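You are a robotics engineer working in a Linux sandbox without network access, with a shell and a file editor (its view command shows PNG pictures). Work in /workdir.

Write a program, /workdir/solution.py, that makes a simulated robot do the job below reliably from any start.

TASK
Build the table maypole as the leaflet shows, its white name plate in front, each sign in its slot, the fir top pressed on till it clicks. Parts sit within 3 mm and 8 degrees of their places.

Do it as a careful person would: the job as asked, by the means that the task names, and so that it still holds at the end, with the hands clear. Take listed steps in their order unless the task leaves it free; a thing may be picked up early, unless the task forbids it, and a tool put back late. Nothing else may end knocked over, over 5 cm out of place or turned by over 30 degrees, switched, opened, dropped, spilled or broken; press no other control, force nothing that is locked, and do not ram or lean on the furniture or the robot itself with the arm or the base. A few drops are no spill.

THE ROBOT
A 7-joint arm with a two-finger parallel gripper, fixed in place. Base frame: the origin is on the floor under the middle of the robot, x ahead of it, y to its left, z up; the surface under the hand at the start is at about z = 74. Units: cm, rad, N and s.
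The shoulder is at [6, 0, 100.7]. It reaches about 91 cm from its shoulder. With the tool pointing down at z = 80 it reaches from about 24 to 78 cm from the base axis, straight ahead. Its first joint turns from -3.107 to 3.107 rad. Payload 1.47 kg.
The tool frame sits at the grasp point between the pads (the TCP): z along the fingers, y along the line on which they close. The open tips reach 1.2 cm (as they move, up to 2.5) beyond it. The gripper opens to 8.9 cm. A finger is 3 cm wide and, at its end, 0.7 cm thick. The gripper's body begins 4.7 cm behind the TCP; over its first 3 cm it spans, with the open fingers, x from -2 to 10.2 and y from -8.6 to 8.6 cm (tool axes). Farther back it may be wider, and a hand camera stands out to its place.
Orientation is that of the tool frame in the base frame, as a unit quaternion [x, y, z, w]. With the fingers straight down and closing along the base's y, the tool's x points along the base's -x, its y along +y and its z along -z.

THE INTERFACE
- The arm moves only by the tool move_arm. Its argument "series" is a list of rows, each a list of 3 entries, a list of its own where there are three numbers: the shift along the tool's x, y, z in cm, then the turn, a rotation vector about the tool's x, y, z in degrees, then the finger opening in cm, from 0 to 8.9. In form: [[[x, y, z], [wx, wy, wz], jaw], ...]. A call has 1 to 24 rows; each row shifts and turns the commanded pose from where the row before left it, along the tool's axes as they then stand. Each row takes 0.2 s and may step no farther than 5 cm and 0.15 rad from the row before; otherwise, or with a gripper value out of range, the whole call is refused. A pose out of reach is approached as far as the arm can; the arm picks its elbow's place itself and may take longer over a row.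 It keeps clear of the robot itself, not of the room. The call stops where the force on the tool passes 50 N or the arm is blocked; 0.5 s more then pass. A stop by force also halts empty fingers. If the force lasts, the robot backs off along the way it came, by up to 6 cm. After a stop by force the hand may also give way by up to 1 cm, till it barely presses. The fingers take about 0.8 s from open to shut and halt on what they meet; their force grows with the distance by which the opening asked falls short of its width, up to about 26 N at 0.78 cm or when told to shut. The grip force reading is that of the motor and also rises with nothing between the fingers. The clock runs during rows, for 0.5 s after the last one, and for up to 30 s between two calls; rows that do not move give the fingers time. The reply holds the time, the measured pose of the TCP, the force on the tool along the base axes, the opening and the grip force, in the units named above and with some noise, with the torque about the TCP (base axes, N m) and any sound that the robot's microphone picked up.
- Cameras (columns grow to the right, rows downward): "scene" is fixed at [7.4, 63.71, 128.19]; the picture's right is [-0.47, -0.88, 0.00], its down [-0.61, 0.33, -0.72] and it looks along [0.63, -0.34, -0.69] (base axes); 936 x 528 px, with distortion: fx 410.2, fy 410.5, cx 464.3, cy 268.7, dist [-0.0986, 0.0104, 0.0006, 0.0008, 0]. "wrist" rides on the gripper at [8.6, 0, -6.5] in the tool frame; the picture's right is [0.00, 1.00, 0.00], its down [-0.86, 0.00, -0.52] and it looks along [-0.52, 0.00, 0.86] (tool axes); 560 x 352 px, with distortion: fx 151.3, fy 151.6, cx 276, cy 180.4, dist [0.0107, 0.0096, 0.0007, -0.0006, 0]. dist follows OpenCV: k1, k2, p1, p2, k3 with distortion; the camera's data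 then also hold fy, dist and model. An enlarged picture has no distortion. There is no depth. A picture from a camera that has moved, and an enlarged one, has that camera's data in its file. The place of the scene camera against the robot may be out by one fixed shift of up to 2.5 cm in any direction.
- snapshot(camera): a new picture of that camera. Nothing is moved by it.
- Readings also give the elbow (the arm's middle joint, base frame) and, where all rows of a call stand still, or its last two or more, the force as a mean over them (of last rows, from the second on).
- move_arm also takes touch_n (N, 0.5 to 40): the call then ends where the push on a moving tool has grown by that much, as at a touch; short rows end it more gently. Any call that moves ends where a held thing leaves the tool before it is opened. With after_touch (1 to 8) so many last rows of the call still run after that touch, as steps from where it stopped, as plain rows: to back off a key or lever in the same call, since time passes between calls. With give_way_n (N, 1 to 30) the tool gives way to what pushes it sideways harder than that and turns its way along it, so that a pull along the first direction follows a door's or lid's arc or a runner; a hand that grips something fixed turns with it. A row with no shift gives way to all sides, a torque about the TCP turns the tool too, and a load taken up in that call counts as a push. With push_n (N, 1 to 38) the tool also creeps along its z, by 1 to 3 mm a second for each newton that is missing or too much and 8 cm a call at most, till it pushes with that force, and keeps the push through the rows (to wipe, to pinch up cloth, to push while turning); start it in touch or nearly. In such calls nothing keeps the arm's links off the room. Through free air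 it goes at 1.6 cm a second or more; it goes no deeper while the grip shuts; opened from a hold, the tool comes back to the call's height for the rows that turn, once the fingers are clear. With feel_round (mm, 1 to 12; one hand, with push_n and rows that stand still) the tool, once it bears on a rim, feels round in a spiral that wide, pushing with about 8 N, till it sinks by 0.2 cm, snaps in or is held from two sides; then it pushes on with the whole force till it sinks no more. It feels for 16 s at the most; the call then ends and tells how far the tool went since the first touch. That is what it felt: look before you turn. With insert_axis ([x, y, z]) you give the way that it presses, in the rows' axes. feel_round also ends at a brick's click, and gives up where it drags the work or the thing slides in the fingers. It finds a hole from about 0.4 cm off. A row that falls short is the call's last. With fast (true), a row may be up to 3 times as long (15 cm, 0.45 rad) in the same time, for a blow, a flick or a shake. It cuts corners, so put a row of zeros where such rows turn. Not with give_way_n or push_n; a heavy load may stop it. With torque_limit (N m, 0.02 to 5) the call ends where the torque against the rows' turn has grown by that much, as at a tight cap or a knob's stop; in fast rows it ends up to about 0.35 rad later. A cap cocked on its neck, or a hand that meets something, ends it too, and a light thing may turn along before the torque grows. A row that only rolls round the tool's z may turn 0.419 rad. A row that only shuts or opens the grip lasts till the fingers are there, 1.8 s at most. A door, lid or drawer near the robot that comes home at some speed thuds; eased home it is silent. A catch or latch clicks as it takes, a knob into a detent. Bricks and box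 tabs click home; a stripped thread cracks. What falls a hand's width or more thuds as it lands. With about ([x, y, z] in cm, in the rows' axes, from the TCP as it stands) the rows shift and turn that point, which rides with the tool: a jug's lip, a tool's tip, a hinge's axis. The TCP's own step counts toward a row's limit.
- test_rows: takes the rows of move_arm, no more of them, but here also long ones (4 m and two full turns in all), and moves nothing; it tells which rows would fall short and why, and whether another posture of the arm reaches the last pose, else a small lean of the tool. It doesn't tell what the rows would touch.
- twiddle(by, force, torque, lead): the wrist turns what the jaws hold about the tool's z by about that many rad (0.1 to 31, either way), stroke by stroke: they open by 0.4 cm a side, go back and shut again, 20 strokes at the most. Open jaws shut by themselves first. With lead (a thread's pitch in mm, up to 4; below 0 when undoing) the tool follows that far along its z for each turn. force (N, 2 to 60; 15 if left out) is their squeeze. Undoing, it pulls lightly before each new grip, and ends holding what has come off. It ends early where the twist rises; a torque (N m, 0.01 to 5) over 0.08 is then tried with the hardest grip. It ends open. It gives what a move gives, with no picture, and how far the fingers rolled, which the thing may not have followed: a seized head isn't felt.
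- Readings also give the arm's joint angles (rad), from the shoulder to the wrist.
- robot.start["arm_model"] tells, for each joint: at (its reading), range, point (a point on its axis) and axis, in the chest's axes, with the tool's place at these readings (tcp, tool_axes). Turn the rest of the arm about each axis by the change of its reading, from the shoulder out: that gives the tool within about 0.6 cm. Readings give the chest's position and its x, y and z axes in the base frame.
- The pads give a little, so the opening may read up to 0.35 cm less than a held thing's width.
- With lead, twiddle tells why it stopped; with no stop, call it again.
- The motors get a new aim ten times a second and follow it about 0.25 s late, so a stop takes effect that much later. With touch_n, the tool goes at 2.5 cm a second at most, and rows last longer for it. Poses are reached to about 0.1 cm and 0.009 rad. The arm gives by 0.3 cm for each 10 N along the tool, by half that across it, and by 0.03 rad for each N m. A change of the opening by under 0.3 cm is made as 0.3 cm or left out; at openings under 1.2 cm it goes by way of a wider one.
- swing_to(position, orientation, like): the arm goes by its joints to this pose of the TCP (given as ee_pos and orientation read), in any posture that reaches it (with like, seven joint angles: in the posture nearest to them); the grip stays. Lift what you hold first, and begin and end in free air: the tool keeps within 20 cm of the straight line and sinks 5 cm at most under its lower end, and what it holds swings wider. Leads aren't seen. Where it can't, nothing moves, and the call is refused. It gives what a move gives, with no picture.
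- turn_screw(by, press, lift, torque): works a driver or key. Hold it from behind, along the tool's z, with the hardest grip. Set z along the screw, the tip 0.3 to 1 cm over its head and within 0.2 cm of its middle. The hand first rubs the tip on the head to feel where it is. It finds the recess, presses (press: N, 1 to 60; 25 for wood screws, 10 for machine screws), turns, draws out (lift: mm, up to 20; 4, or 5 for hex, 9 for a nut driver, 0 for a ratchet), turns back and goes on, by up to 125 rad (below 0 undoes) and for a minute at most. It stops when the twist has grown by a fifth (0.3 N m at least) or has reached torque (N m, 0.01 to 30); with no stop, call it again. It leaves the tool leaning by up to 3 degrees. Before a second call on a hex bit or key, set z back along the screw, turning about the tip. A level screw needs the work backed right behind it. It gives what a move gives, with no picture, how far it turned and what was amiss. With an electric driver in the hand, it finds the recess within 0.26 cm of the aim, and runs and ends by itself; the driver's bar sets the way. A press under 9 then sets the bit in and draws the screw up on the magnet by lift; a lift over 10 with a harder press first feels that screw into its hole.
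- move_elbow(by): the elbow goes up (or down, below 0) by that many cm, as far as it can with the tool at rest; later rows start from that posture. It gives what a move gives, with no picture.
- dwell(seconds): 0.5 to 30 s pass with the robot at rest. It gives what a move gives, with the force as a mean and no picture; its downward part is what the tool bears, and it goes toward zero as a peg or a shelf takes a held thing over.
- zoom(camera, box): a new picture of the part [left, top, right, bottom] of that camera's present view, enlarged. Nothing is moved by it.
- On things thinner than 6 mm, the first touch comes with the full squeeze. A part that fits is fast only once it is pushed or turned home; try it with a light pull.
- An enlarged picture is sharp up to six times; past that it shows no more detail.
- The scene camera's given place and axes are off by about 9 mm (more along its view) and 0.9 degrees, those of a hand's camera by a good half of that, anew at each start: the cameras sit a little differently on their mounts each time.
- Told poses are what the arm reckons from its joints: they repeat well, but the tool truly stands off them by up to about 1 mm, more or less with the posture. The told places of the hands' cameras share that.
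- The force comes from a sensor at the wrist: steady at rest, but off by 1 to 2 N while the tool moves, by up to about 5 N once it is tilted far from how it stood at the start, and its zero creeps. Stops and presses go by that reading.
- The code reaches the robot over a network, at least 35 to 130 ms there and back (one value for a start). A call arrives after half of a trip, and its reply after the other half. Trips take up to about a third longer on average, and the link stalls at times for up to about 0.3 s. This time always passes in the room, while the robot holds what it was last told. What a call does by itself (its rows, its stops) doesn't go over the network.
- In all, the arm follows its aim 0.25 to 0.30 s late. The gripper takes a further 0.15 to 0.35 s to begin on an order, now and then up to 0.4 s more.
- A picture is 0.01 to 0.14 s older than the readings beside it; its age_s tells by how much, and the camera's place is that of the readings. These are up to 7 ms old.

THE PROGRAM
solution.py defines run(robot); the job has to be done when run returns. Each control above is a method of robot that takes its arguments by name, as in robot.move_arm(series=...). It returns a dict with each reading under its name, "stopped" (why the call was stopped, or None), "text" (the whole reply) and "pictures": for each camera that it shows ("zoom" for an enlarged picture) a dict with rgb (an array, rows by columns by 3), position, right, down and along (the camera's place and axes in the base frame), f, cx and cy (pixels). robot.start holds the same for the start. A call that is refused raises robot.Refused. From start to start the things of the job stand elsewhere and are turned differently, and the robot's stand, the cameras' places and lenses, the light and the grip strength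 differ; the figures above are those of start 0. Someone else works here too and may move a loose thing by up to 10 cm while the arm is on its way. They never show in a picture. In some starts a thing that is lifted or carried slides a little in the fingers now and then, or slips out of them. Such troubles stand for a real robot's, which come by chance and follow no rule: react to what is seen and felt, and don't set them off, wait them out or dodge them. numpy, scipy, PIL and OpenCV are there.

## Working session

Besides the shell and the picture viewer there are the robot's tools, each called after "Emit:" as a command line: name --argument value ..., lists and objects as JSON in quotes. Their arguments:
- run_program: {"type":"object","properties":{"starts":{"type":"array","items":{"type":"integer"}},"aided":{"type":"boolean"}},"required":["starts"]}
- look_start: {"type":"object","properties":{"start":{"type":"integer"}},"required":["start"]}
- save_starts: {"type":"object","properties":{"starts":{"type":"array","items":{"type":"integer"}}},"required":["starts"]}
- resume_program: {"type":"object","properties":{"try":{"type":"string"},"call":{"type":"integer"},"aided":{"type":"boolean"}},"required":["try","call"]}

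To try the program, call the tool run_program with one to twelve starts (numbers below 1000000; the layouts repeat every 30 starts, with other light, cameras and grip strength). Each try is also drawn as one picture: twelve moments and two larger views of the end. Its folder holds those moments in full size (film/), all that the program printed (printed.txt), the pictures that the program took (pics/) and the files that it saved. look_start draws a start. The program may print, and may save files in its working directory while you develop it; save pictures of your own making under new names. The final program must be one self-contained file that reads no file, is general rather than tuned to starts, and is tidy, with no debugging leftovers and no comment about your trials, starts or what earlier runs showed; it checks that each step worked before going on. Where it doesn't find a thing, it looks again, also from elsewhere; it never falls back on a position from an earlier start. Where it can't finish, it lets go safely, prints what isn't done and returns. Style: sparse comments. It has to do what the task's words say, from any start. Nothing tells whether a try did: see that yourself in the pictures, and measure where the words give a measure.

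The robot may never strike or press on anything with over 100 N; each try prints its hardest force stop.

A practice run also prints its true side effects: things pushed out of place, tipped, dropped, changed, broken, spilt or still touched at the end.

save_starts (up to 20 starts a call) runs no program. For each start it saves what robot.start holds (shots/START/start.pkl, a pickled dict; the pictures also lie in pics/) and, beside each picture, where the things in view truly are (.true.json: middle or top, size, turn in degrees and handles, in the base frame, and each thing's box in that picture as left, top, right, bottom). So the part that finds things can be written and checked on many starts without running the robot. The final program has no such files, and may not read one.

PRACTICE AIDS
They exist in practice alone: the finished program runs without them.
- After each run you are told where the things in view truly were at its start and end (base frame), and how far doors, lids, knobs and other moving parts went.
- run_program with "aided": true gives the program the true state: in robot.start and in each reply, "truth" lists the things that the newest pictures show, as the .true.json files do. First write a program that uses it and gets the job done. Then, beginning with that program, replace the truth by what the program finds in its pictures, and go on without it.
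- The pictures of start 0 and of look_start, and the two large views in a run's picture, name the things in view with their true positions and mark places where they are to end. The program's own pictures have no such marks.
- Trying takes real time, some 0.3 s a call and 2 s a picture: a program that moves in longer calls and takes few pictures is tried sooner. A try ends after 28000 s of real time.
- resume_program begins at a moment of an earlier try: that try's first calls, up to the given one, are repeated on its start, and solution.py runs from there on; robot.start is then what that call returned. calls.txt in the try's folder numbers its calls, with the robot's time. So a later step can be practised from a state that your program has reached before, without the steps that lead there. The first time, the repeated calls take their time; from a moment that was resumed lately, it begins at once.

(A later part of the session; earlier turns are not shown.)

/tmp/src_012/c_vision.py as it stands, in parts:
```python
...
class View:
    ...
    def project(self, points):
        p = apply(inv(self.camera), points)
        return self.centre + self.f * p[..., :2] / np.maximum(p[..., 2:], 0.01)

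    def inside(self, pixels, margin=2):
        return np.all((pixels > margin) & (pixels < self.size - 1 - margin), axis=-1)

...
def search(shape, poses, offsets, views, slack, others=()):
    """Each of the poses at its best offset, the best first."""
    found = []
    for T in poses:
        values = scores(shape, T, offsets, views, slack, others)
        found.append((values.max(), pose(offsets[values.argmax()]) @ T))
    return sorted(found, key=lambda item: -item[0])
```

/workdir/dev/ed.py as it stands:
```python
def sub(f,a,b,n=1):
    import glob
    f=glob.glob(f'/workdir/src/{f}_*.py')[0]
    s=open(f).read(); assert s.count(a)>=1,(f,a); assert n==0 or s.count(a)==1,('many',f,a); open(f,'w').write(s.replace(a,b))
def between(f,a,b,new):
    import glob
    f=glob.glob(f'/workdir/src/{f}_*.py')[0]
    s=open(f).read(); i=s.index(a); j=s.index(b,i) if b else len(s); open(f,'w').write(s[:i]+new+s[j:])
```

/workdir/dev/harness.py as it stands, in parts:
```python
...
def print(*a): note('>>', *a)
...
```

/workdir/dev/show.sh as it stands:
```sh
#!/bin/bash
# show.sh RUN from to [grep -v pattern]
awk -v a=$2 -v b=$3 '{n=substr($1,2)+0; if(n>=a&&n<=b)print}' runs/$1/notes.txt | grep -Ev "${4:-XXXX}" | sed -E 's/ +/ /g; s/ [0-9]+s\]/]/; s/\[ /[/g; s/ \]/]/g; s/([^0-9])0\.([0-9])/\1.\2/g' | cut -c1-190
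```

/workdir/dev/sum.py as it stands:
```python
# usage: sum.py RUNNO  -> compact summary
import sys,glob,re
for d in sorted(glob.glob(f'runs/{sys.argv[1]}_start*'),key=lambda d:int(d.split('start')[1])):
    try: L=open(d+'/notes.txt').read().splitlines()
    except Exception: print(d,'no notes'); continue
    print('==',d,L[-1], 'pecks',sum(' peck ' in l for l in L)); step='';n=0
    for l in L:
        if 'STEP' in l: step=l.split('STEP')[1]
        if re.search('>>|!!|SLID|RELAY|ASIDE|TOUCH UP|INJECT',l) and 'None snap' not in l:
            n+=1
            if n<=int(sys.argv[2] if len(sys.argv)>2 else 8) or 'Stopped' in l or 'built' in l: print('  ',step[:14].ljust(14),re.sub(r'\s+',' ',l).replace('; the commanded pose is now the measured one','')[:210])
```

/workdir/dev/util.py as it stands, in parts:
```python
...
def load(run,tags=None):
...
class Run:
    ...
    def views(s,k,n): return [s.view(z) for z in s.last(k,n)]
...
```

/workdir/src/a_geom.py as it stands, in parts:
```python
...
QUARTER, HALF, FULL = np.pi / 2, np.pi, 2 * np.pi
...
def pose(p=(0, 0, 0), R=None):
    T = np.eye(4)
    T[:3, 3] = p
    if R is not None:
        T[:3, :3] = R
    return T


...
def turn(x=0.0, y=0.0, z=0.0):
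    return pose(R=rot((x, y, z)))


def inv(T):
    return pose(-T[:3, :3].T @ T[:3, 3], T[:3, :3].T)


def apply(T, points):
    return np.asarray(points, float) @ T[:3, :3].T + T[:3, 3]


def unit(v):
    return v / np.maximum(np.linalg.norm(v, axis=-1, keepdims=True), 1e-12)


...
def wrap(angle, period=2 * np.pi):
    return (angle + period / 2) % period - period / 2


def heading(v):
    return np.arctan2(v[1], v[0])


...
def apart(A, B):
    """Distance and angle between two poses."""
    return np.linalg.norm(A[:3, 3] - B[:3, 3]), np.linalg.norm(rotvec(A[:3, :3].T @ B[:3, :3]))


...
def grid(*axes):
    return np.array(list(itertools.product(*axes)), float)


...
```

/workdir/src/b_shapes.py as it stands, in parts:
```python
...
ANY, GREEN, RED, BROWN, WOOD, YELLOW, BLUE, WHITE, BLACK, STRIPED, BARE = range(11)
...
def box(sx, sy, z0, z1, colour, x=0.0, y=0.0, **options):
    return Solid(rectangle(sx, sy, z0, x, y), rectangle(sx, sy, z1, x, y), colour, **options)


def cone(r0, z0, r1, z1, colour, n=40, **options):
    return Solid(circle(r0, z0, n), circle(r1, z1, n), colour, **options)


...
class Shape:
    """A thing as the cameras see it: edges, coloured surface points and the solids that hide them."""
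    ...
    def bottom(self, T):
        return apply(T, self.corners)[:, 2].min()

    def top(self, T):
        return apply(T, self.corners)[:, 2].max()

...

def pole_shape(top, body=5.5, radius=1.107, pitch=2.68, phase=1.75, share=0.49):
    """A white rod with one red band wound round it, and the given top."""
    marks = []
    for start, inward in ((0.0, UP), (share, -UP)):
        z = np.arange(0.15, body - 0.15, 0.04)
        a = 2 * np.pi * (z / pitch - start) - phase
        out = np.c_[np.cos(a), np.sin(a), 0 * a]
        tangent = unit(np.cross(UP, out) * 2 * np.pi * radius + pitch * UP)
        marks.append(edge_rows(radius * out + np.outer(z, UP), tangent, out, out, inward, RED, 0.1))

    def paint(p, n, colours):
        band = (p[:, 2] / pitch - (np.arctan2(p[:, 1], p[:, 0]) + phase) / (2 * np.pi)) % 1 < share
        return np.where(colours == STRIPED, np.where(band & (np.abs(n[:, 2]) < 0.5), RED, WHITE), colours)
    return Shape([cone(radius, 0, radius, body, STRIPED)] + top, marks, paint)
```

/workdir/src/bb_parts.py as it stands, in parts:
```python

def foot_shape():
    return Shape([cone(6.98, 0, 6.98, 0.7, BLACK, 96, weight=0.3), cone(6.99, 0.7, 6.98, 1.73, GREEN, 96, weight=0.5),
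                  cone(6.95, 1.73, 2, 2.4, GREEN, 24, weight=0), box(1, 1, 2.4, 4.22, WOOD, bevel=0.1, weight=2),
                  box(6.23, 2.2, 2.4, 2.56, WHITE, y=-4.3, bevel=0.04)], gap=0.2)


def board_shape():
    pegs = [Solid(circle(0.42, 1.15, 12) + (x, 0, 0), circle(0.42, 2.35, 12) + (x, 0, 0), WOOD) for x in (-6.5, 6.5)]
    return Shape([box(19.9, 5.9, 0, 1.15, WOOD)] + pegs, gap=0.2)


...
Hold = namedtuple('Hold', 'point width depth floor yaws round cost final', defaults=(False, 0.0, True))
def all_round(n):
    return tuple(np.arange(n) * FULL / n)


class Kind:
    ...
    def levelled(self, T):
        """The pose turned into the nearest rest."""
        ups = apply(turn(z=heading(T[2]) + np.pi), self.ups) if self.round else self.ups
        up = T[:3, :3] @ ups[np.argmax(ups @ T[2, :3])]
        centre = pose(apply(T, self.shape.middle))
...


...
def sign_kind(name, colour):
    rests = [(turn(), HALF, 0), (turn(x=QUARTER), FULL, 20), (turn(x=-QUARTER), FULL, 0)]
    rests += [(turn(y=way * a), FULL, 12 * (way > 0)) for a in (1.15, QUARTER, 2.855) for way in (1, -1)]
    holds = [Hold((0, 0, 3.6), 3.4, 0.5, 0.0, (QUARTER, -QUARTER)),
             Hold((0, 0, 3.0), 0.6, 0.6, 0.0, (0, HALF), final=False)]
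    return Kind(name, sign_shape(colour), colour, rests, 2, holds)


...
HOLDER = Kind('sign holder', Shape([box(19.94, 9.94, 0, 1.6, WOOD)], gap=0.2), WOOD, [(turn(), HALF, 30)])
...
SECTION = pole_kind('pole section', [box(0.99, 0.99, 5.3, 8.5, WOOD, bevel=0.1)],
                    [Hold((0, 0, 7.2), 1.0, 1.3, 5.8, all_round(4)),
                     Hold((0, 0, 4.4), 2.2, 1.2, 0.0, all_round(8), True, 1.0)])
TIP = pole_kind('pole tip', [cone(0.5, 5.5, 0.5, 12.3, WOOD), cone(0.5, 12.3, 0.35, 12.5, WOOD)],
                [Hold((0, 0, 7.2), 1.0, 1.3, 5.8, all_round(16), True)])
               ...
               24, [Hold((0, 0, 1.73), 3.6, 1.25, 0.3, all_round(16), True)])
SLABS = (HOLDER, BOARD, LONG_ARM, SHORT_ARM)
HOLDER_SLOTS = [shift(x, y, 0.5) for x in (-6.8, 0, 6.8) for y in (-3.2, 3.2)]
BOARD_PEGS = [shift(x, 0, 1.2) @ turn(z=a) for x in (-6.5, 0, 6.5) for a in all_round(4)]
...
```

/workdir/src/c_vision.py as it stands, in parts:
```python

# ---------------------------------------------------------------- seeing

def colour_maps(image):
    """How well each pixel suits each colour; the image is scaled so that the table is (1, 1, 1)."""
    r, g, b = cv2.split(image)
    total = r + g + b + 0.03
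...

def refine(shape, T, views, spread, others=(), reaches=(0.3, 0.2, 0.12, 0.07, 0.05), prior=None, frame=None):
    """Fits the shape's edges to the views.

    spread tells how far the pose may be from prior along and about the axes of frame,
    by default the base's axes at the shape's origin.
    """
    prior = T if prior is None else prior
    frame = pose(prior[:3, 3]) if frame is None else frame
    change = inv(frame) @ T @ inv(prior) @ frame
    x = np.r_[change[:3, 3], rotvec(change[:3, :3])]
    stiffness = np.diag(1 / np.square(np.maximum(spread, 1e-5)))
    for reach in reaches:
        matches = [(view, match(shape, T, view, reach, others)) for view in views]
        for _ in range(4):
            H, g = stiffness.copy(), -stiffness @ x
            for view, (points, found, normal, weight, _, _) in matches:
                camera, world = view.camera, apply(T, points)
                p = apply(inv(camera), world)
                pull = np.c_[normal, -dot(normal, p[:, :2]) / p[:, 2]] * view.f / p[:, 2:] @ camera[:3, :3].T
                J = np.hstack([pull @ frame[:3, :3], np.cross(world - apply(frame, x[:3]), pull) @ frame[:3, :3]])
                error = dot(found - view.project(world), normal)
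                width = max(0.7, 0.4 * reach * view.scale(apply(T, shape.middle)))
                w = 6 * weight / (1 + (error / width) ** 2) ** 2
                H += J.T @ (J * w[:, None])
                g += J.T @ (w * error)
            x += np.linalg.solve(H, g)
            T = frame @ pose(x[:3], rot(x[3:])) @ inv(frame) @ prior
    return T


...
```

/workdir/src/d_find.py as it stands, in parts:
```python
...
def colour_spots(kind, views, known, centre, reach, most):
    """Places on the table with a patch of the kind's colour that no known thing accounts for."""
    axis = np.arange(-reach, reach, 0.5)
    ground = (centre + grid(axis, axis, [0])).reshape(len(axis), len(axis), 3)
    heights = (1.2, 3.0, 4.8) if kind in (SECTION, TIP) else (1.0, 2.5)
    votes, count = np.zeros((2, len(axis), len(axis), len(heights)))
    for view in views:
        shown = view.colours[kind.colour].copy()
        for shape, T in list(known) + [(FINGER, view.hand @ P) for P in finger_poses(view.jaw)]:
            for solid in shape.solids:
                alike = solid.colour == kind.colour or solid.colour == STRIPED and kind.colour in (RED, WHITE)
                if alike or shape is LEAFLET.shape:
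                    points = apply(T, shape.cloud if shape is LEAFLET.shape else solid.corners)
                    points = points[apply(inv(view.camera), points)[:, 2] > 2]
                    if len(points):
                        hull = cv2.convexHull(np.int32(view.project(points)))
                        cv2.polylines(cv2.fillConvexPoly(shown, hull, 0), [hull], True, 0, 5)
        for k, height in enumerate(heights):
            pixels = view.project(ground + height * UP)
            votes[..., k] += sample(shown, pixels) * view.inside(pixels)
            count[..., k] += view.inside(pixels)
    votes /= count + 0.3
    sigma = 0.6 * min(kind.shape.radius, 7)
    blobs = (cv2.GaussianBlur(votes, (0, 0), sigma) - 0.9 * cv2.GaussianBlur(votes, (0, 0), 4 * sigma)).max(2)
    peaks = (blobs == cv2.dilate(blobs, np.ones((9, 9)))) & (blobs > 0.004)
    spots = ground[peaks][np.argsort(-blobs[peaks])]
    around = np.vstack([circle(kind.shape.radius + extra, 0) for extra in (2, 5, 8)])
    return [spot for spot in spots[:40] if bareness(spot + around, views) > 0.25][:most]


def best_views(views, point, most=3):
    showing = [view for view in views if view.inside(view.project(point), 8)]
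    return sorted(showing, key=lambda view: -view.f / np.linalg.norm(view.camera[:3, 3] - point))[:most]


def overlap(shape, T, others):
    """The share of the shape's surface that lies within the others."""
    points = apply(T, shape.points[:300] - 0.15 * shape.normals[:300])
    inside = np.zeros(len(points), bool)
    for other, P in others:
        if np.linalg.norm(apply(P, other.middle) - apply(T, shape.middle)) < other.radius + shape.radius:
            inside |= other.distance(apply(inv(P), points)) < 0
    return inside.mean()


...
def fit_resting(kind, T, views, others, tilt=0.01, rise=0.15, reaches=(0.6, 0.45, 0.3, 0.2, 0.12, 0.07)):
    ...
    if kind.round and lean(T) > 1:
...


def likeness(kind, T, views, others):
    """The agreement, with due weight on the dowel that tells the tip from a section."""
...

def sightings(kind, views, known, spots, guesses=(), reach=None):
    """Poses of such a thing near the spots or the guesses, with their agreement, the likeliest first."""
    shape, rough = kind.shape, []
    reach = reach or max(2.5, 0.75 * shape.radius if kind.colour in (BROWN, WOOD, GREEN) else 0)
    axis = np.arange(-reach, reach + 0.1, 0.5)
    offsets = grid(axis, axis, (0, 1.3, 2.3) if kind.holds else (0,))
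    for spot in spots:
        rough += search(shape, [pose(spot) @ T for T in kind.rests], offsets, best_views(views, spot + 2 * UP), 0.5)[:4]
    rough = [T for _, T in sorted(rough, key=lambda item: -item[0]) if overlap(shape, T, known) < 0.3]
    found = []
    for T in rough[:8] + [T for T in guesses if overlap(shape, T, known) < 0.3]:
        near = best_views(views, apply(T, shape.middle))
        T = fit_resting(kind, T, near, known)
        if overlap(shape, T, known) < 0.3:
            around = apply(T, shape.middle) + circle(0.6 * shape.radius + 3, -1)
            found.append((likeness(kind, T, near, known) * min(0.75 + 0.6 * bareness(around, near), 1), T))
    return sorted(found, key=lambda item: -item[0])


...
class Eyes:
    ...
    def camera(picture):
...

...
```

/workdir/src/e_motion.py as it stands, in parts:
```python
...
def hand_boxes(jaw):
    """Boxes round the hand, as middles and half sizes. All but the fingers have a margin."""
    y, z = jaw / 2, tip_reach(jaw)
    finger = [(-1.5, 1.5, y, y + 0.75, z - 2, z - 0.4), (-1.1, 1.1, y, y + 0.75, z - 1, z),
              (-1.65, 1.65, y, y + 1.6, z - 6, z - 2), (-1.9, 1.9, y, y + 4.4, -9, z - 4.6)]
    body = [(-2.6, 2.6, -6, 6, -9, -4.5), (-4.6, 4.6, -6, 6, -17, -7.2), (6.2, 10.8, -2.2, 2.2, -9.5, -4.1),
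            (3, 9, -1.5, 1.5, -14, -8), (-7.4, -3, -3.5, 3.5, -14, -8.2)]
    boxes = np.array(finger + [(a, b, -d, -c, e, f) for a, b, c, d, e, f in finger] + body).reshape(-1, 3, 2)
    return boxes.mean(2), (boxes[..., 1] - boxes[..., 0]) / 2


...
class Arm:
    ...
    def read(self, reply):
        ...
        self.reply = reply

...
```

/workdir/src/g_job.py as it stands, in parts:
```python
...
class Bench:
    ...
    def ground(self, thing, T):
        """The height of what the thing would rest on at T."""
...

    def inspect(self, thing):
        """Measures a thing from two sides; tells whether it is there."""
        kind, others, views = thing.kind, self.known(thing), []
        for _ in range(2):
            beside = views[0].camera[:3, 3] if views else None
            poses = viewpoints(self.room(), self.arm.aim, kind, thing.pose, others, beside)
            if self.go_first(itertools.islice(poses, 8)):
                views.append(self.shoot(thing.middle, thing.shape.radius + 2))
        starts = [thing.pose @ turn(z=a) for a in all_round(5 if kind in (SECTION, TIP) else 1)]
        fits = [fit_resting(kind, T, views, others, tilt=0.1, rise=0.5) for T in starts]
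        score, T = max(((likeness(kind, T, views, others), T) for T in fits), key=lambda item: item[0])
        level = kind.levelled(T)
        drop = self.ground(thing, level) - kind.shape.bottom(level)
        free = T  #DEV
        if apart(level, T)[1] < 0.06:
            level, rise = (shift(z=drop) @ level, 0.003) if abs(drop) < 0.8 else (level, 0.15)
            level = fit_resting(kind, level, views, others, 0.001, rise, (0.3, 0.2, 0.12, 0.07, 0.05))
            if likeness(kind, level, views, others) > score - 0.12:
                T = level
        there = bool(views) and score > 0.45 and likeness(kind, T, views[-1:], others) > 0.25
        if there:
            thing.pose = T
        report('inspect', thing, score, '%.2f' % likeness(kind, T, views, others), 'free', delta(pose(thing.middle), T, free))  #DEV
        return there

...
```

```bash
cd /workdir && ls runs; python3 dev/sum.py 014 12; dev/show.sh 014_start14 0 2000 'candidates|take|in hand' | tail -n 110
```

```text
002_start1
004_start2
005_start2
006_start3
007_start10
007_start22
007_start26
007_start27
007_start4
007_start6
008_start1
009_start1
010_start1
010_start11
010_start14
011_start1
011_start14
012_start1
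012_start14
012_start2
013_start14
013_start2
013_start22
014_start14
014_start2
014_start22
014_start5
== runs/014_start2 [555 710s] cpu 97 pecks 17
    pole section  [94 138s] TOUCH UP True
    long cross ar [132 187s] in hand long cross arm 0.88 [19.31 45.05 77.67] lean 0 yaw 156.4 err [0.01 0.15 0.07] yaw -24.0 tilt 0 SLID 0.79 (-0.00 -0.00 -0.01|0.0 -0.1 -0.1) (0.05 0.01 -0.15|-0.0 -0.2 -0.1)
    yellow skep s [170 241s] in hand yellow skep sign 0.86 [48.14 17.62 80.94] lean 1 yaw -50.1 err [ 0.04 0.02 -0.06] yaw -50.0 tilt 0 SLID 0.77 (-0.01 0.03 -0.01|-0.0 -0.1 0.2) (0.01 0.02 -0.07|-0.1 1.2 0.1)
    blue stein si [259 345s] in hand blue stein sign 0.88 [57.35 16.53 81.97] lean 0 yaw -50.2 err [0.15 0.03 0.07] yaw -50.0 tilt 0 SLID 0.78 (-0.00 -0.00 -0.01|0.0 0.3 -0.2) (0.11 0.02 -0.14|0.1 0.0 0.1)
    blue stein si [384 498s] >> Trying again: the blue stein sign is no longer where it was
    blue stein si [396 513s] >> Trying again: the blue stein sign is no longer where it was
    blue stein si [406 526s] >> Trying again: the blue stein sign is no longer where it was
    blue stein si [421 543s] >> Trying again: the blue stein sign is no longer where it was
    blue stein si [436 561s] >> Trying again: the blue stein sign is no longer where it was
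    blue stein si [450 577s] >> Trying again: the blue stein sign is no longer where it was
    blue stein si [465 595s] >> Trying again: the blue stein sign is no longer where it was
    blue stein si [466 597s] !! move_arm None thud [34.02, 49.79, 91.8] 5.8
    blue stein si [554 708s] >> Stopped: the blue stein sign would not go on.
== runs/014_start5 [1111 1401s] cpu 151 pecks 49
    pole section  [64 104s] in hand pole section 0.76 [13.45 53.45 81.63] lean 2 yaw 86.2 err [ 0.05 -0.25 0.33] yaw -4.0 tilt 0 SLID 0.43 (-0.00 0.01 -0.00|-0.0 -0.0 0.0) (-0.10 0.04 -0.40|-0.0 1.9 0.1)
    pole section  [191 223s] >> Trying again: the pole section does not find its seat
    pole section  [193 227s] ASIDE [48.8 39.01 73.96] 0.0
    long cross ar [259 308s] RELAY [48.81 39.01 73.94] 0.0
    long cross ar [294 366s] >> Trying again: the long cross arm is no longer where it was
    yellow skep s [367 481s] in hand yellow skep sign 0.82 [41.1 19.8 82.01] lean 0 yaw -16.7 err [-0. -0. 0.01] yaw -18.0 tilt 1 SLID 0.69 (-0.05 0.04 -0.01|0.0 -0.4 -0.2) (-0.03 0.04 -0.10|0.1 0.1 -0.7)
    red bell sign [729 894s] in hand red bell sign 0.85 [47.59 17.67 81.9 ] lean 1 yaw -17.0 err [-0.01 -0.13 -0.1 ] yaw -18.0 tilt 1 SLID 0.76 (-0.05 0.04 -0.01|0.0 -0.3 -0.4) (-0.10 0.06 -0.02|0.4 0.9 -0.6)
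    pole tip      [811 988s] in hand pole tip 0.79 [21.34 63.87 84.47] lean 1 yaw -24.1 err [ 0.04 -0.03 0.07] yaw -26.0 tilt 0 SLID 0.71 (-0.01 0.04 -0.00|-0.0 -0.1 2.4) (-0.11 0.06 -0.10|0.2 0.5 -23.8)
    pole tip      [830 1016s] TOUCH UP True
    pole tip      [850 1042s] TOUCH UP True
    pole tip      [884 1086s] TOUCH UP False
    pole tip      [896 1100s] TOUCH UP False
    fir top       [1110 1399s] >> The maypole is built.
== runs/014_start14 [1057 1282s] cpu 139 pecks 48
    blue stein si [272 340s] RELAY [ 8.51 52.15 74.22] 0.9079783594057581
    blue stein si [287 370s] in hand blue stein sign 0.85 [23.6 45.79 89.25] lean 52 yaw -46.1 err [-0.9 0.89 -1.05] yaw -44.0 tilt 19 SLID 0.65 (-0.01 0.06 0.00|-0.0 -0.0 -0.6) (-0.68 0.01 1.49|-0.2 -33.3 0.7)
    blue stein si [328 439s] in hand blue stein sign 0.86 [ 7.67 48.99 77.89] lean 91 yaw -58.6 err [ 0.07 -0.01 -0.01] yaw -58.0 tilt 90 SLID 0.79 (0.01 0.02 -0.00|0.0 0.1 0.0) (0.12 0.04 -0.08|-0.2 0.8 -0.8)
    short cross a [491 628s] in hand short cross arm 0.85 [19.02 49.35 89.38] lean 0 yaw 98.9 err [ 0.02 0.05 -0.12] yaw -81.0 tilt 0 SLID 0.76 (-0.01 0.01 -0.00|-0.0 0.4 -0.1) (-0.03 0.03 -0.09|-0.1 -0.3 -0.3)
    black flower  [575 729s] in hand black flower sign 0.86 [36.61 27.62 88.91] lean 0 yaw -18.4 err [ 0.01 0.02 -0.09] yaw -19.0 tilt 0 SLID 0.75 (-0.05 0.03 -0.01|-0.0 -0.2 0.2) (0.01 0.05 -0.10|0.0 -0.1 2.1)
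    pole tip      [803 971s] TOUCH UP True
    pole tip      [822 994s] TOUCH UP True
    pole tip      [859 1040s] TOUCH UP False
    pole tip      [868 1051s] TOUCH UP False
    fir top       [993 1204s] in hand fir top 0.83 [ 30.49 39.13 108.31] lean 0 yaw 42.7 err [0.09 0.13 0.01] yaw -3.0 tilt 0 SLID 0.75 (0.01 0.00 -0.01|0.0 0.1 8.8) (0.10 0.01 -0.10|-0.1 -0.4 1.9)
    fir top       [993 1204s] >> Trying again: the fir top slid in the fingers
    fir top       [1046 1268s] TOUCH UP False
    fir top       [1056 1279s] >> The maypole is built.
== runs/014_start22 [1170 1403s] cpu 134 pecks 51
    blue stein si [259 316s] !! move_arm stopped in row 11: the held thing left the tool None [54.76, 23.21, 85.07] 0.0
    blue stein si [259 316s] >> Trying again: the blue stein sign is not in the fingers as it should be
    blue stein si [360 419s] RELAY [24.83 51.07 74.3 ] 0.9098838988712666
    pole section  [516 624s] RELAY [26.38 45.62 75.03] 1.570796326798773
    pole section  [524 635s] >> Trying again: the pole section is no longer where it was
    pole section  [531 651s] RELAY [26.38 45.63 75.03] 1.5707963267769136
    pole section  [547 675s] in hand pole section 0.70 [30.63 67.18 87.2 ] lean 91 yaw 32.6 err [ 0.13 -0.02 0.1 ] yaw 32.0 tilt 90 SLID 0.59 (-0.01 0.03 -0.05|0.9 -0.0 0.1) (-0.06 0.04 -0.05|-0.9 -0.8 -0.4)
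    red bell sign [666 822s] in hand red bell sign 0.87 [37.87 52.9 94.83] lean 0 yaw -44.2 err [-0.03 -0.1 0.03] yaw -44.0 tilt 0 SLID 0.35 (-0.00 -0.01 -0.00|0.0 0.0 0.0) (0.02 0.00 0.45|0.1 -0.0 0.0)
    red bell sign [666 822s] >> Trying again: the red bell sign slid in the fingers
    black flower  [715 873s] in hand black flower sign 0.87 [44.51 46.26 95.02] lean 0 yaw -45.3 err [ 0.01 -0.14 0.02] yaw -46.0 tilt 0 SLID 0.42 (0.00 -0.01 0.00|-0.0 0.0 -0.1) (0.03 -0.00 0.45|0.0 -0.1 -0.4)
    black flower  [715 873s] >> Trying again: the black flower sign slid in the fingers
    pole tip      [761 925s] in hand pole tip 0.74 [33.27 74.7 85.64] lean 0 yaw -77.5 err [ 0.07 -0. 0.14] yaw -52.0 tilt 0 SLID 0.63 (-0.01 0.02 -0.01|-0.1 -0.0 0.1) (0.11 0.03 -0.14|-1.5 -0.2 2.7)
    fir top       [1169 1400s] >> The maypole is built.
[540] mate (.11 .03 -.01|-.0 .0 -.0) .88
[549] peck [.07 -.01 -.7] [0. .6 .1]
[550] down [.04 .03 .05] [.1 .6 .2]
[556] inspect red bell sign .84 [27.26 42.44 91.15] lean 0 yaw -45.0 err [.06 .14 -.05] yaw -45.0 tilt 0 .83 free (-.00 -.02 .00|-.2 .3 .3)
[556] off seat [-.05 .19 .02] .0 skew -.2
[556] STEP black flower sign
[562] inspect black flower sign .58 [36.49 27.66 76.85] lean 0 yaw -15.7 err [-.01 .06 -.15] yaw -19.0 tilt 0 .56 free (.02 .00 .08|-.1 -1.2 -.8)
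[562] grip .84 3.4 5.8 tilt 0 yaw 90.0
[580] mate (.02 -.02 .01|.0 -.1 -1.5) .83
[590] peck [.05 .06 -.54] [.9 .2 1.]
[591] down [.01 .03 .53] [.6 -.1 1.9]
[592] down [.04 -.03 .29] [0. .9 -.7]
[592] twist 1.4
[599] inspect black flower sign .68 [33.7 35.83 91.18] lean 0 yaw -42.5 err [0. .03 -.02] yaw -44.0 tilt 0 .67 free (.00 -.00 -.01|-.3 .1 -.2)
[599] off seat [-.02 .11 .04] .1 skew -2.6
[599] STEP pole tip
[605] inspect pole tip .81 [18.87 66.33 81.26] lean 0 yaw -87.2 err [.07 .13 -.14] yaw -46.0 tilt 0 .80 free (.02 -.02 .26|-.6 -.1 37.9)
[605] grip .01 1.0 3.4 tilt 0 yaw 180.0
[625] mate (.06 -.02 -.00|-.1 .0 -1.0) .74
[635] peck [-.01 .03 -.23] [.4 .7 .2]
[638] peck [-.04 .01 -.22] [.4 .7 0.]
[647] peck [-.08 .01 -.22] [.4 .7 .2]
[655] peck [.02 .04 -.2] [.6 .7 -.1]
[659] peck [-.01 .05 -.24] [.2 .7 -.3]
[662] peck [-.01 .01 -.23] [.7 .7 0.]
[666] peck [-.02 -.01 -.27] [.7 .5 .4]
[674] peck [-.03 .06 -.14] [.3 .4 0.]
[678] peck [.03 -.04 -.15] [.5 .6 -.1]
[681] peck [-0. -.02 -.23] [.3 .6 .3]
[687] peck [-.02 .06 -.23] [.2 .7 .1]
[695] peck [-.02 .06 -.2] [.2 .6 .1]
[704] peck [-.01 -.06 -.16] [.3 .6 -.2]
[707] peck [0. -.02 -.15] [.5 .7 -.1]
[716] peck [.04 -.02 -.14] [-.1 .5 -.3]
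[721] peck [-.03 .02 -.14] [.1 .5 .2]
[729] peck [-.03 .02 -.13] [.3 .7 .2]
[737] peck [.01 .03 -.16] [-.1 .4 .3]
[743] peck [-.01 -.03 -.15] [.2 .6 .4]
[746] peck [.03 .03 -.13] [.5 .2 0.]
[752] peck [-.05 .02 -.15] [.4 .5 0.]
[760] peck [-.01 -.08 -.14] [.2 .6 .1]
[768] peck [-.01 .03 -.14] [.1 .2 .1]
[771] peck [-.02 .02 -.24] [.4 .5 -.1]
[780] peck [-.04 .05 -.33] [.1 .6 -.4]
[788] peck [-.03 .01 -.25] [.3 .2 -.3]
[792] peck [-.02 .02 -.68] [.4 .6 -.7]
[793] down [-.03 .04 -.03] [0. .5 -.1]
[793] twist 31.5
[803] inspect pole tip .77 [30.44 38.94 95.99] lean 0 yaw -127.6 err [.04 .04 -.01] yaw -124.0 tilt 0 .69 free (.02 -.02 .09|.2 .7 10.3)
[803] off seat [.05 -.02 -.01] .1 skew -7.6
[803] TOUCH UP True
[815] twist -7.6
[822] inspect pole tip .81 [30.39 38.98 95.94] lean 0 yaw -128.3 err [-.01 .08 -.06] yaw -132.0 tilt 0 .80 free (.00 -.00 .02|.0 .3 .8)
[822] off seat [-.02 -.04 -.06] .0 skew -6.8
[822] TOUCH UP True
[836] twist -6.8
[844] inspect pole tip .76 [30.44 38.97 96.02] lean 0 yaw -127.9 err [.04 .07 .02] yaw -138.0 tilt 0 .71 free (.01 -.01 .09|.3 .7 6.2)
[844] off seat [.02 -0. .02] .1 skew -7.3
[849] inspect long cross arm .32 [30.41 38.85 82.45] lean 0 yaw 134.9 err [.01 -.05 -.05] yaw 141.0 tilt 0 .33 free (-.01 .01 -.03|-2.5 2.3 -.4)
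[854] inspect short cross arm .81 [30.37 38.98 89.17] lean 5 yaw 138.8 err [-.03 .08 -.03] yaw -41.0 tilt 0 .81 free (.00 -.00 -.00|.0 .0 .0)
[859] inspect red bell sign .81 [26.99 42.03 91.19] lean 0 yaw -41.0 err [-.01 .13 -.01] yaw -41.0 tilt 0 .81 free (-.00 .00 -.00|.3 .4 -.0)
[859] TOUCH UP False
[864] inspect short cross arm .84 [30.41 38.97 89.18] lean 0 yaw 138.7 err [.01 .07 -.02] yaw -41.0 tilt 0 .83 free (.00 .01 -.01|2.3 -2.4 .2)
[868] inspect black flower sign .67 [33.79 35.96 91.15] lean 0 yaw -40.8 err [-.01 .06 -.05] yaw -41.0 tilt 0 .67 free (.01 -.01 .00|-.6 -.4 -.0)
[868] TOUCH UP False
[868] STEP large wreath
[874] inspect large wreath .76 [42.18 48.05 75.26] lean 0 yaw 22.1 err [-.02 .05 -.14] yaw -158.0 tilt 0 .66 free (.02 .05 .12|-.1 -.2 .1)
[874] grip .41 1.8 4.2 tilt -7 yaw .0
[897] mate (-.05 -.09 -.00|-.1 .1 -.6) .82
[906] peck [-.08 -.03 -.68] [-.1 .1 -.6]
[908] down [-.02 -.04 .02] [.4 .1 -.7]
[915] inspect large wreath .67 [30.41 39.02 96.57] lean 0 yaw 45.2 err [.01 .12 -.13] yaw -135.0 tilt 0 .65 free (-.01 .01 .01|-.5 .9 -.5)
[915] off seat [-.04 .07 -.09] .1 skew -.4
[915] STEP small wreath
[921] inspect small wreath .72 [60.88 9.91 75.26] lean 0 yaw 50.0 err [-.02 .01 -.14] yaw -130.0 tilt 0 .68 free (-.00 .01 .06|-.4 .4 -.1)
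[921] grip .01 1.8 4.2 tilt 0 yaw -67.5
[947] mate (.06 .09 .00|.0 -.1 -.7) .69
[956] peck [.03 .03 -.74] [-.1 .6 -.7]
[957] down [0. .01 .02] [.1 .7 -.9]
[963] inspect small wreath .68 [30.47 39.02 99.47] lean 0 yaw 134.3 err [.07 .12 -.03] yaw -45.0 tilt 0 .68 free (-.01 -.01 -.03|-.5 .0 .4)
[963] off seat [-.02 .03 0.] .0 skew .5
[963] STEP fir top
[968] inspect fir top .83 [59.65 25.44 76.76] lean 0 yaw -6.8 err [-.05 .04 -.04] yaw -49.0 tilt 0 .81 free (.00 .01 .03|-.2 .2 .7)
[968] grip .0 3.6 6.0 tilt 0 yaw 22.5
[991] mate (-.03 -.06 -.00|-.1 .0 -.4) .69
[993] >> Trying again: the fir top slid in the fingers
[999] mate (.02 -.04 -.00|-.0 .0 -.1) .65
[1008] peck [.01 0. -.66] [-.1 .2 -.7]
[1009] down [.09 .01 .18] [0. .2 .7]
[1010] press [-.08 -.03 -.04] [.13 .25 2.78] None
[1011] press [-.03 -.05 -.04] [-.18 .17 4.69] None
[1012] press [0. .02 -.04] [-.28 0. 6.32] None
[1013] press [-.03 0. -.05] [-.21 .01 8.79] None
[1014] press [.03 0. -.06] [-.29 -.01 10.19] None
[1015] press [.02 .05 -.07] [-.19 -.1 12.69] None
[1016] press [.01 .09 -.09] [-.1 -.06 14.12] None
[1017] press [.03 .14 -.09] [.02 -.08 15.29] None
[1018] !! move_arm None snap [30.5, 39.1, 103.66] 3.57
[1018] press [.08 .14 -.18] [.04 .12 17.35] snap
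[1025] inspect fir top .76 [30.4 39. 103.72] lean 0 yaw 48.8 err [0. .1 -.08] yaw -2.0 tilt 0 .75 free (.00 -.00 -.00|.0 .2 2.3)
[1025] off seat [-.06 .01 -.05] .1 skew -3.9
[1031] inspect long cross arm .40 [30.41 38.85 82.45] lean 0 yaw 134.9 err [.01 -.05 -.05] yaw 141.0 tilt 0 .40 free (.00 .00 -.00|.0 .0 .0)
[1037] inspect short cross arm .86 [30.33 39.05 89.19] lean 0 yaw 139.3 err [-.07 .15 -.01] yaw -41.0 tilt 0 .85 free (-.00 .01 .00|.3 -.6 -.0)
[1046] inspect red bell sign .73 [26.88 42.07 91.12] lean 0 yaw -40.6 err [-.02 .17 -.08] yaw -41.0 tilt 0 .72 free (.06 .02 .01|1.0 -1.8 -.8)
[1046] TOUCH UP False
[1051] inspect short cross arm .84 [30.34 39.09 89.2] lean 0 yaw 139.3 err [-.06 .19 -0.] yaw -41.0 tilt 0 .83 free (-.00 -.00 .00|-.2 -.1 .0)
[1056] inspect black flower sign .68 [33.8 36.05 91.16] lean 0 yaw -41.0 err [-.1 .15 -.04] yaw -41.0 tilt 0 .68 free (-.01 -.07 .01|-1.9 -.1 -.5)
[1056] TOUCH UP False
[1056] >> The maypole is built.
[1057] cpu 139
```

```bash
cd /workdir && python3 - <<'E'
import json,glob
for d in sorted(glob.glob('shots/*'),key=lambda d:int(d.split('/')[1])):
    f=glob.glob(d+'/pics/*scene*.true.json')
    T=json.load(open(f[0]))
    T=T if isinstance(T,list) else T.get('things',T)
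    g=lambda n:[t for t in T if n in t['name']]
    b=g('board'); t=g('tip')
    print(d,[x['yaw'] for x in b],[(x['yaw'],x['centre'][2]) for x in t],[(x['yaw'],x['centre'][2]) for x in g('wreath')])
E
sed -n 1,200p dev/phys.py | head -n 30
```

```text
shots/0 [] [(-43.0, 81.4)] [(-154.0, 75.4), (-121.0, 75.4)]
shots/1 [-51.0] [(-51.0, 81.4)] [(-87.0, 75.4), (-89.0, 75.4)]
shots/2 [-44.0] [(-44.0, 81.4)] [(-149.0, 75.4), (-70.0, 75.4)]
shots/3 [-65.0] [(-65.0, 81.4)] [(-143.0, 75.4), (110.0, 75.4)]
shots/4 [] [(-59.0, 81.4)] [(49.0, 75.4), (-114.0, 75.4)]
shots/5 [-26.0] [(-26.0, 81.4)] [(136.0, 75.4), (46.0, 75.4)]
shots/6 [] [] [(163.0, 75.4), (145.0, 75.4)]
shots/7 [-39.0] [(-39.0, 81.4)] [(-14.0, 75.4), (-171.0, 75.4)]
shots/8 [] [(-78.0, 81.4)] [(163.0, 75.4), (159.0, 75.4)]
shots/9 [] [(-45.0, 81.4)] [(-80.0, 75.4), (179.0, 75.4)]
shots/10 [] [(-46.0, 81.4)] [(-99.0, 75.4), (111.0, 75.4)]
shots/11 [] [(-20.0, 81.4)] [(-135.0, 75.4), (3.0, 75.4)]
shots/12 [] [(-56.0, 81.4)] [(125.0, 75.4), (-13.0, 75.4)]
shots/13 [] [(-32.0, 81.4)] [(-83.0, 75.4), (-135.0, 75.4)]
shots/14 [] [(-46.0, 81.4)] [(-158.0, 75.4), (-130.0, 75.4)]
shots/15 [] [(-37.0, 81.4)] [(-129.0, 75.4), (-133.0, 75.4)]
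shots/16 [] [(-34.0, 81.4)] [(156.0, 75.4), (57.0, 75.4)]
shots/17 [] [(-62.0, 81.4)] [(-12.0, 75.4), (-179.0, 75.4)]
shots/18 [-63.0] [(-63.0, 81.4)] [(84.0, 75.4), (-22.0, 75.4)]
shots/19 [] [(-47.0, 81.4)] [(-139.0, 75.4), (11.0, 75.4)]
shots/20 [] [(-44.0, 81.4)] [(-107.0, 75.4), (19.0, 75.4)]
shots/21 [] [(-58.0, 81.4)] [(-69.0, 75.4), (-83.0, 75.4)]
shots/22 [] [(-52.0, 81.4)] [(48.0, 75.4), (-33.0, 75.4)]
shots/23 [] [(-44.0, 81.4)] [(-16.0, 75.4), (-107.0, 75.4)]
shots/24 [] [(-60.0, 81.4)] [(-94.0, 75.4), (45.0, 75.4)]
shots/25 [] [(-85.0, 81.4)] [(79.0, 75.4), (57.0, 75.4)]
shots/26 [] [] [(25.0, 75.4), (-32.0, 75.4)]
shots/27 [-30.0] [(-30.0, 81.4)] [(53.0, 75.4), (-46.0, 75.4)]
shots/28 [] [(-25.0, 81.4)] [(-159.0, 75.4), (-166.0, 75.4)]
shots/29 [] [(-49.0, 81.4)] [(-151.0, 75.4), (-30.0, 75.4)]
import pickle
SH={'maypole foot':foot_shape(),'leaflet':leaflet_shape(),'sign holder':Shape([box(20,10,0,1.6,WOOD)],gap=0.25),'peg board':Shape([box(20,6,0,1.2,WOOD)],gap=0.25),
 'striped pole section':pole_shape(5.5,[box(1,1,5.3,8.5,WOOD,bevel=.1)],2.68,1.75,.49,1.108),'striped pole tip':pole_shape(5.5,[cone(.5,5.5,.5,12.5,WOOD)],2.68,1.75,.49,1.108),
 'long cross arm':arm_shape(22,(-9,-4.6,4.6,9)),'short cross arm':arm_shape(13.2,(-4.6,4.6)),'large wreath':wreath_shape(3.68),'small wreath':wreath_shape(2.27),'little fir top':fir_shape()}
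def run(robot):
    np.set_printoptions(precision=3,suppress=True,linewidth=160)
    try: main(robot)
    except Exception:
        import traceback; print(traceback.format_exc()[-300:]); print(A[0].reply['text'])
    pickle.dump(LOG,open('log.pkl','wb')); print(' '*2500)
LOG=[];A=[]
def main(robot):
    a=Arm(robot); C=a.chain; A.append(a)
    w=robot.start['pictures']['wrist']; told=lambda pic:pose(pic['position'],np.array([pic['right'],pic['down'],pic['along']]).T); M=inv(a.hand)@told(w)
    S=robot.start['pictures']['scene']
    def keep(tag,o):
        LOG.append(dict(tag=tag,cam='zoom',pic={k:v for k,v in o['pictures']['zoom'].items() if k!='rgb'},p=a.hand[:3,3],R=a.hand[:3,:3],q=a.joints,w=a.width,truth=o.get('truth'))); return o
    def zoom(tag,X,mag):
        c=apply(inv(a.hand@M),X); u,v=w['cx']+w['f']*c[0]/c[2],w['cy']+w['f']*c[1]/c[2]; p,q=280/mag,176/mag; u=np.clip(u,p,560-p); v=np.clip(v,q,352-q)
        return keep(tag,robot.zoom(camera='wrist',box=[u-p,v-q,u+p,v+q]))
    def scene(tag,X,mag=6):
        c=apply(inv(told(S)),X); x=c[:2]/c[2]; r2=x@x; x=x*(1+S['dist'][0]*r2+S['dist'][1]*r2*r2)
        u,v=S['cx']+S['f']*x[0],S['cy']+S['f']*x[1]; p,h=468/mag,264/mag; u=np.clip(u,p,936-p); v=np.clip(v,h,528-h)
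        return keep(tag,robot.zoom(camera='scene',box=[u-p,v-h,u+p,v+h]))
    def show(tag):
        o=a.reply; print('##',tag,o['t'],o['ee_pos'],(a.hand-a.aim)[:3,3],a.force,o['grip_width'],str(o['stopped'])[:30],'j3 %.2f'%a.joints[2],{k:v for k,v in o.items() if k not in('stopped','text','t','ee_pos','orientation','force','mean force','torque','grip_width','grip_force','joint angles','elbow','chest position','chest axes','truth','pictures') and 'joints' not in k})
    a.line(pose([*a.hand[:2,3],112],a.hand[:3,:3]))
    H=hand_pose([6+44*np.cos(.7),44*np.sin(.7),120],.7,.45); a.swing(H,C.solve(H))
    T={}
    for o in (zoom('over',a.hand[:3,3],1),robot.start,zoom('o',[40,40,74],3),zoom('o',[20,60,74],3),zoom('o',[60,20,74],3)):
```

```bash
cd /workdir && python3 - <<'E'
exec(open('dev/ed.py').read())
# a. fingers
between('e','    finger = [(','    body = [','''    finger = [(-1.1, 1.1, y, y + 0.85, z - 1, z), (-1.5, 1.5, y, y + 0.95, z - 2, z - 0.4),
              (-1.5, 1.5, y, y + 1.25, z - 2, z - 0.6), (-1.65, 1.65, y, y + 1.6, z - 6, z - 1.2),
              (-1.9, 1.9, y, y + 4.4, -9, z - 4.6)]
''')
sub('bb','''             Hold((0, 0, 3.0), 0.6, 0.6, 0.0, (0, HALF), final=False)]''','''             Hold((0, 0, 3.5), 0.6, 1.25, 0.0, (0, HALF), cost=0.3)]''')
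# d. foot
between('b','def foot_shape','def board_shape','''def foot_shape():
    return Shape([cone(6.98, 0, 6.98, 0.65, BLACK, 96, weight=0.3), cone(6.99, 0.65, 6.98, 1.68, GREEN, 96, weight=0.5),
                  cone(6.95, 1.68, 2, 2.35, GREEN, 24, weight=0), box(1, 1, 2.35, 4.17, WOOD, bevel=0.1, weight=2),
                  box(6.23, 2.2, 2.35, 2.51, WHITE, y=-4.3, bevel=0.04)], gap=0.2)


''')
between('d','def best_views','def overlap','''def best_views(views, point, most=3):
    """The sharpest views of the point, each from another place."""
    chosen = []
    for view in sorted(views, key=lambda view: -view.f / np.linalg.norm(view.camera[:3, 3] - point)):
        if view.inside(view.project(point), 8) and all(apart(view.camera, other.camera)[0] > 1 for other in chosen):
            chosen.append(view)
    return chosen[:most]


''')
sub('d','''def sightings(kind''','''def fit_closely(kind, T, views, others):
    """The pose near T that close views bear out best, with its likeness."""
    shape, axis = kind.shape, np.arange(-1, 1.1, 0.25)
    centre = pose(apply(T, shape.middle))
    if kind in POLES:
        poses = [T @ turn(z=a) for a in all_round(16)]
    else:
        poses = [centre @ turn(z=a) @ inv(centre) @ T for a in np.linspace(-0.28, 0.28, int(shape.radius) // 2 * 2 + 3)]
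    rough = search(shape, poses, grid(axis, axis, axis), views, 0.25, others)[:4]
    fits = [fit_resting(kind, T, views, others, 0.1, 0.5)]
    fits += [fit_resting(kind, P, views, others, 0.1, 0.5, FINE) for _, P in rough]
    return max(((likeness(kind, P, views, others), P) for P in fits), key=lambda item: item[0])


def sightings(kind''')
sub('d','kind in (SECTION, TIP)','kind in POLES',0)
sub('c','reaches=(0.3, 0.2, 0.12, 0.07, 0.05), prior','reaches=FINE, prior')
sub('c','''# ---------------------------------------------------------------- seeing
''','''# ---------------------------------------------------------------- seeing

FINE = (0.3, 0.2, 0.12, 0.07, 0.05)

''')
sub('bb','SLABS = (HOLDER','POLES = (SECTION, TIP)\nSLABS = (HOLDER')
between('g','        starts = [thing.pose @ turn(z=a) for a in all_round(5','        there = bool','''        if not views:
            return False
        score, T = fit_closely(kind, thing.pose, views, others)
        free = T  #DEV
        level = fit_resting(kind, kind.levelled(T), views, others, 0.001, 0.3, FINE)
        if likeness(kind, level, views, others) > score - (0.12 if apart(level, T)[1] < 0.06 else 0.04):
            ray = sum(unit(view.camera[:3, 3] - thing.middle) for view in views)
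            drop = self.ground(thing, level) - kind.shape.bottom(level)
            T = self.keyed(kind, pose(drop * ray / ray[2]) @ level if abs(drop) < 0.6 else level)
''')
sub('g','there = bool(views) and score > 0.45 and likeness(kind, T, views[-1:], others) > 0.25','there = score > 0.45 and likeness(kind, T, views[-1:], others) > 0.25')
sub('g','''    def inspect(self, thing):''','''    def keyed(self, kind, T):
        """The pose squared up with the board, if it is that of the tip on the board's square peg."""
        for peg in BOARD_PEGS * (kind is TIP and self.board.pose is not None):
            distance, angle = apart(self.board.pose @ peg, T)
            if distance < 0.8 and angle < 0.3:
                return T @ turn(z=wrap(heading((self.board.pose @ peg)[:3, 0]) - heading(T[:3, 0])))
        return T

    def inspect(self, thing):''')
# plain pole shapes
sub('b','''def pole_shape(top, body=5.5, radius=1.107, pitch=2.68, phase=1.75, share=0.49):
    """A white rod with one red band wound round it, and the given top."""
    marks = []
''','''def banded(shape, body=5.5, radius=1.107, pitch=2.68, phase=1.75, share=0.49):
    """The pole's shape with the red band that is wound round it."""
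    marks = []
''')
sub('b','return Shape([cone(radius, 0, radius, body, STRIPED)] + top, marks, paint)','return Shape(shape.solids, marks, paint)')
E
grep -n "kind.shape\|\.shape\b" src/*.py | wc -l
```

```text
45Traceback (most recent call last):
  File "<stdin>", line 9, in <module>
  File "<string>", line 8, in between
ValueError: substring not found
```

```bash
cd /workdir && grep -n "^def \|^class " src/b_shapes.py src/bb_parts.py src/a_geom.py | cut -c1-70 | awk -F: '{printf "%s:%s | ", $1, $3}' | sed 's/src\///g' | cut -c1-3000; cat > dev/ed.py <<'E'
import glob as _gl
def _find(a):
    fs=[f for f in sorted(_gl.glob('/workdir/src/*.py')) if a in open(f).read()]
    assert fs,('not found',a)
    return fs
def sub(a,b,n=1):
    fs=_find(a); assert n==0 or (len(fs)==1 and open(fs[0]).read().count(a)==1),('many',a)
    for f in fs: s=open(f).read(); open(f,'w').write(s.replace(a,b))
def between(a,b,new):
    fs=_find(a); assert len(fs)==1,('many',a); f=fs[0]
    s=open(f).read(); assert s.count(a)==1,('many',a); i=s.index(a); j=s.index(b,i+1) if b else len(s); open(f,'w').write(s[:i]+new+s[j:])
E
```

```text
b_shapes.py:def circle(radius, z, n=40) | b_shapes.py:def rectangle(sx, sy, z, x=0.0, y=0.0) | b_shapes.py:def spaced(a, b, gap) | b_shapes.py:class Solid | b_shapes.py:def edge_rows(points, tangent, n1, n2, inward, colo | b_shapes.py:def box(sx, sy, z0, z1, colour, x=0.0, y=0.0, **opt | b_shapes.py:def cone(r0, z0, r1, z1, colour, n=40, **options) | b_shapes.py:def rod(a, b, radius, colour, **options) | b_shapes.py:def rim(outline, normal=UP, gap=0.12, weight=1.0) | b_shapes.py:class Shape | b_shapes.py:def pole_shape(top, body=5.5, radius=1.107, pitch= | bb_parts.py:def foot_shape() | bb_parts.py:def board_shape() | bb_parts.py:def leaflet_shape() | bb_parts.py:def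 arm_shape(length, slots) | bb_parts.py:def sign_shape(colour) | bb_parts.py:def wreath_shape(radius) | bb_parts.py:def fir_shape() | bb_parts.py:def tip_reach(jaw) | bb_parts.py:def finger_poses(jaw) | bb_parts.py:def all_round(n) | bb_parts.py:class Kind | bb_parts.py:def pole_kind(name, top, holds) | bb_parts.py:def arm_kind(name, length, slots) | bb_parts.py:def sign_kind(name, colour) | bb_parts.py:def wreath_kind(name, radius) | bb_parts.py:class Thing | a_geom.py:class Trouble(Exception) | a_geom.py:class NoWay(Trouble) | a_geom.py:class BadGrip(Trouble) | a_geom.py:class Lost(Trouble) | a_geom.py:def pose(p=(0, 0, 0), R=None) | a_geom.py:def rot(vector) | a_geom.py:def rotvec(R) | a_geom.py:def shift(x=0.0, y=0.0, z=0.0) | a_geom.py:def turn(x=0.0, y=0.0, z=0.0) | a_geom.py:def inv(T) | a_geom.py:def apply(T, points) | a_geom.py:def unit(v) | a_geom.py:def dot(a, b) | a_geom.py:def wrap(angle, period=2 * np.pi) | a_geom.py:def heading(v) | a_geom.py:def azimuth(H) | a_geom.py:def lean(T) | a_geom.py:def apart(A, B) | a_geom.py:def blend(A, B, t) | a_geom.py:def hand_pose(p, side, tilt=0.0) | a_geom.py:def ramp(x, zero, one) | a_geom.py:def grid(*axes) | a_geom.py:class Chain | 
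```

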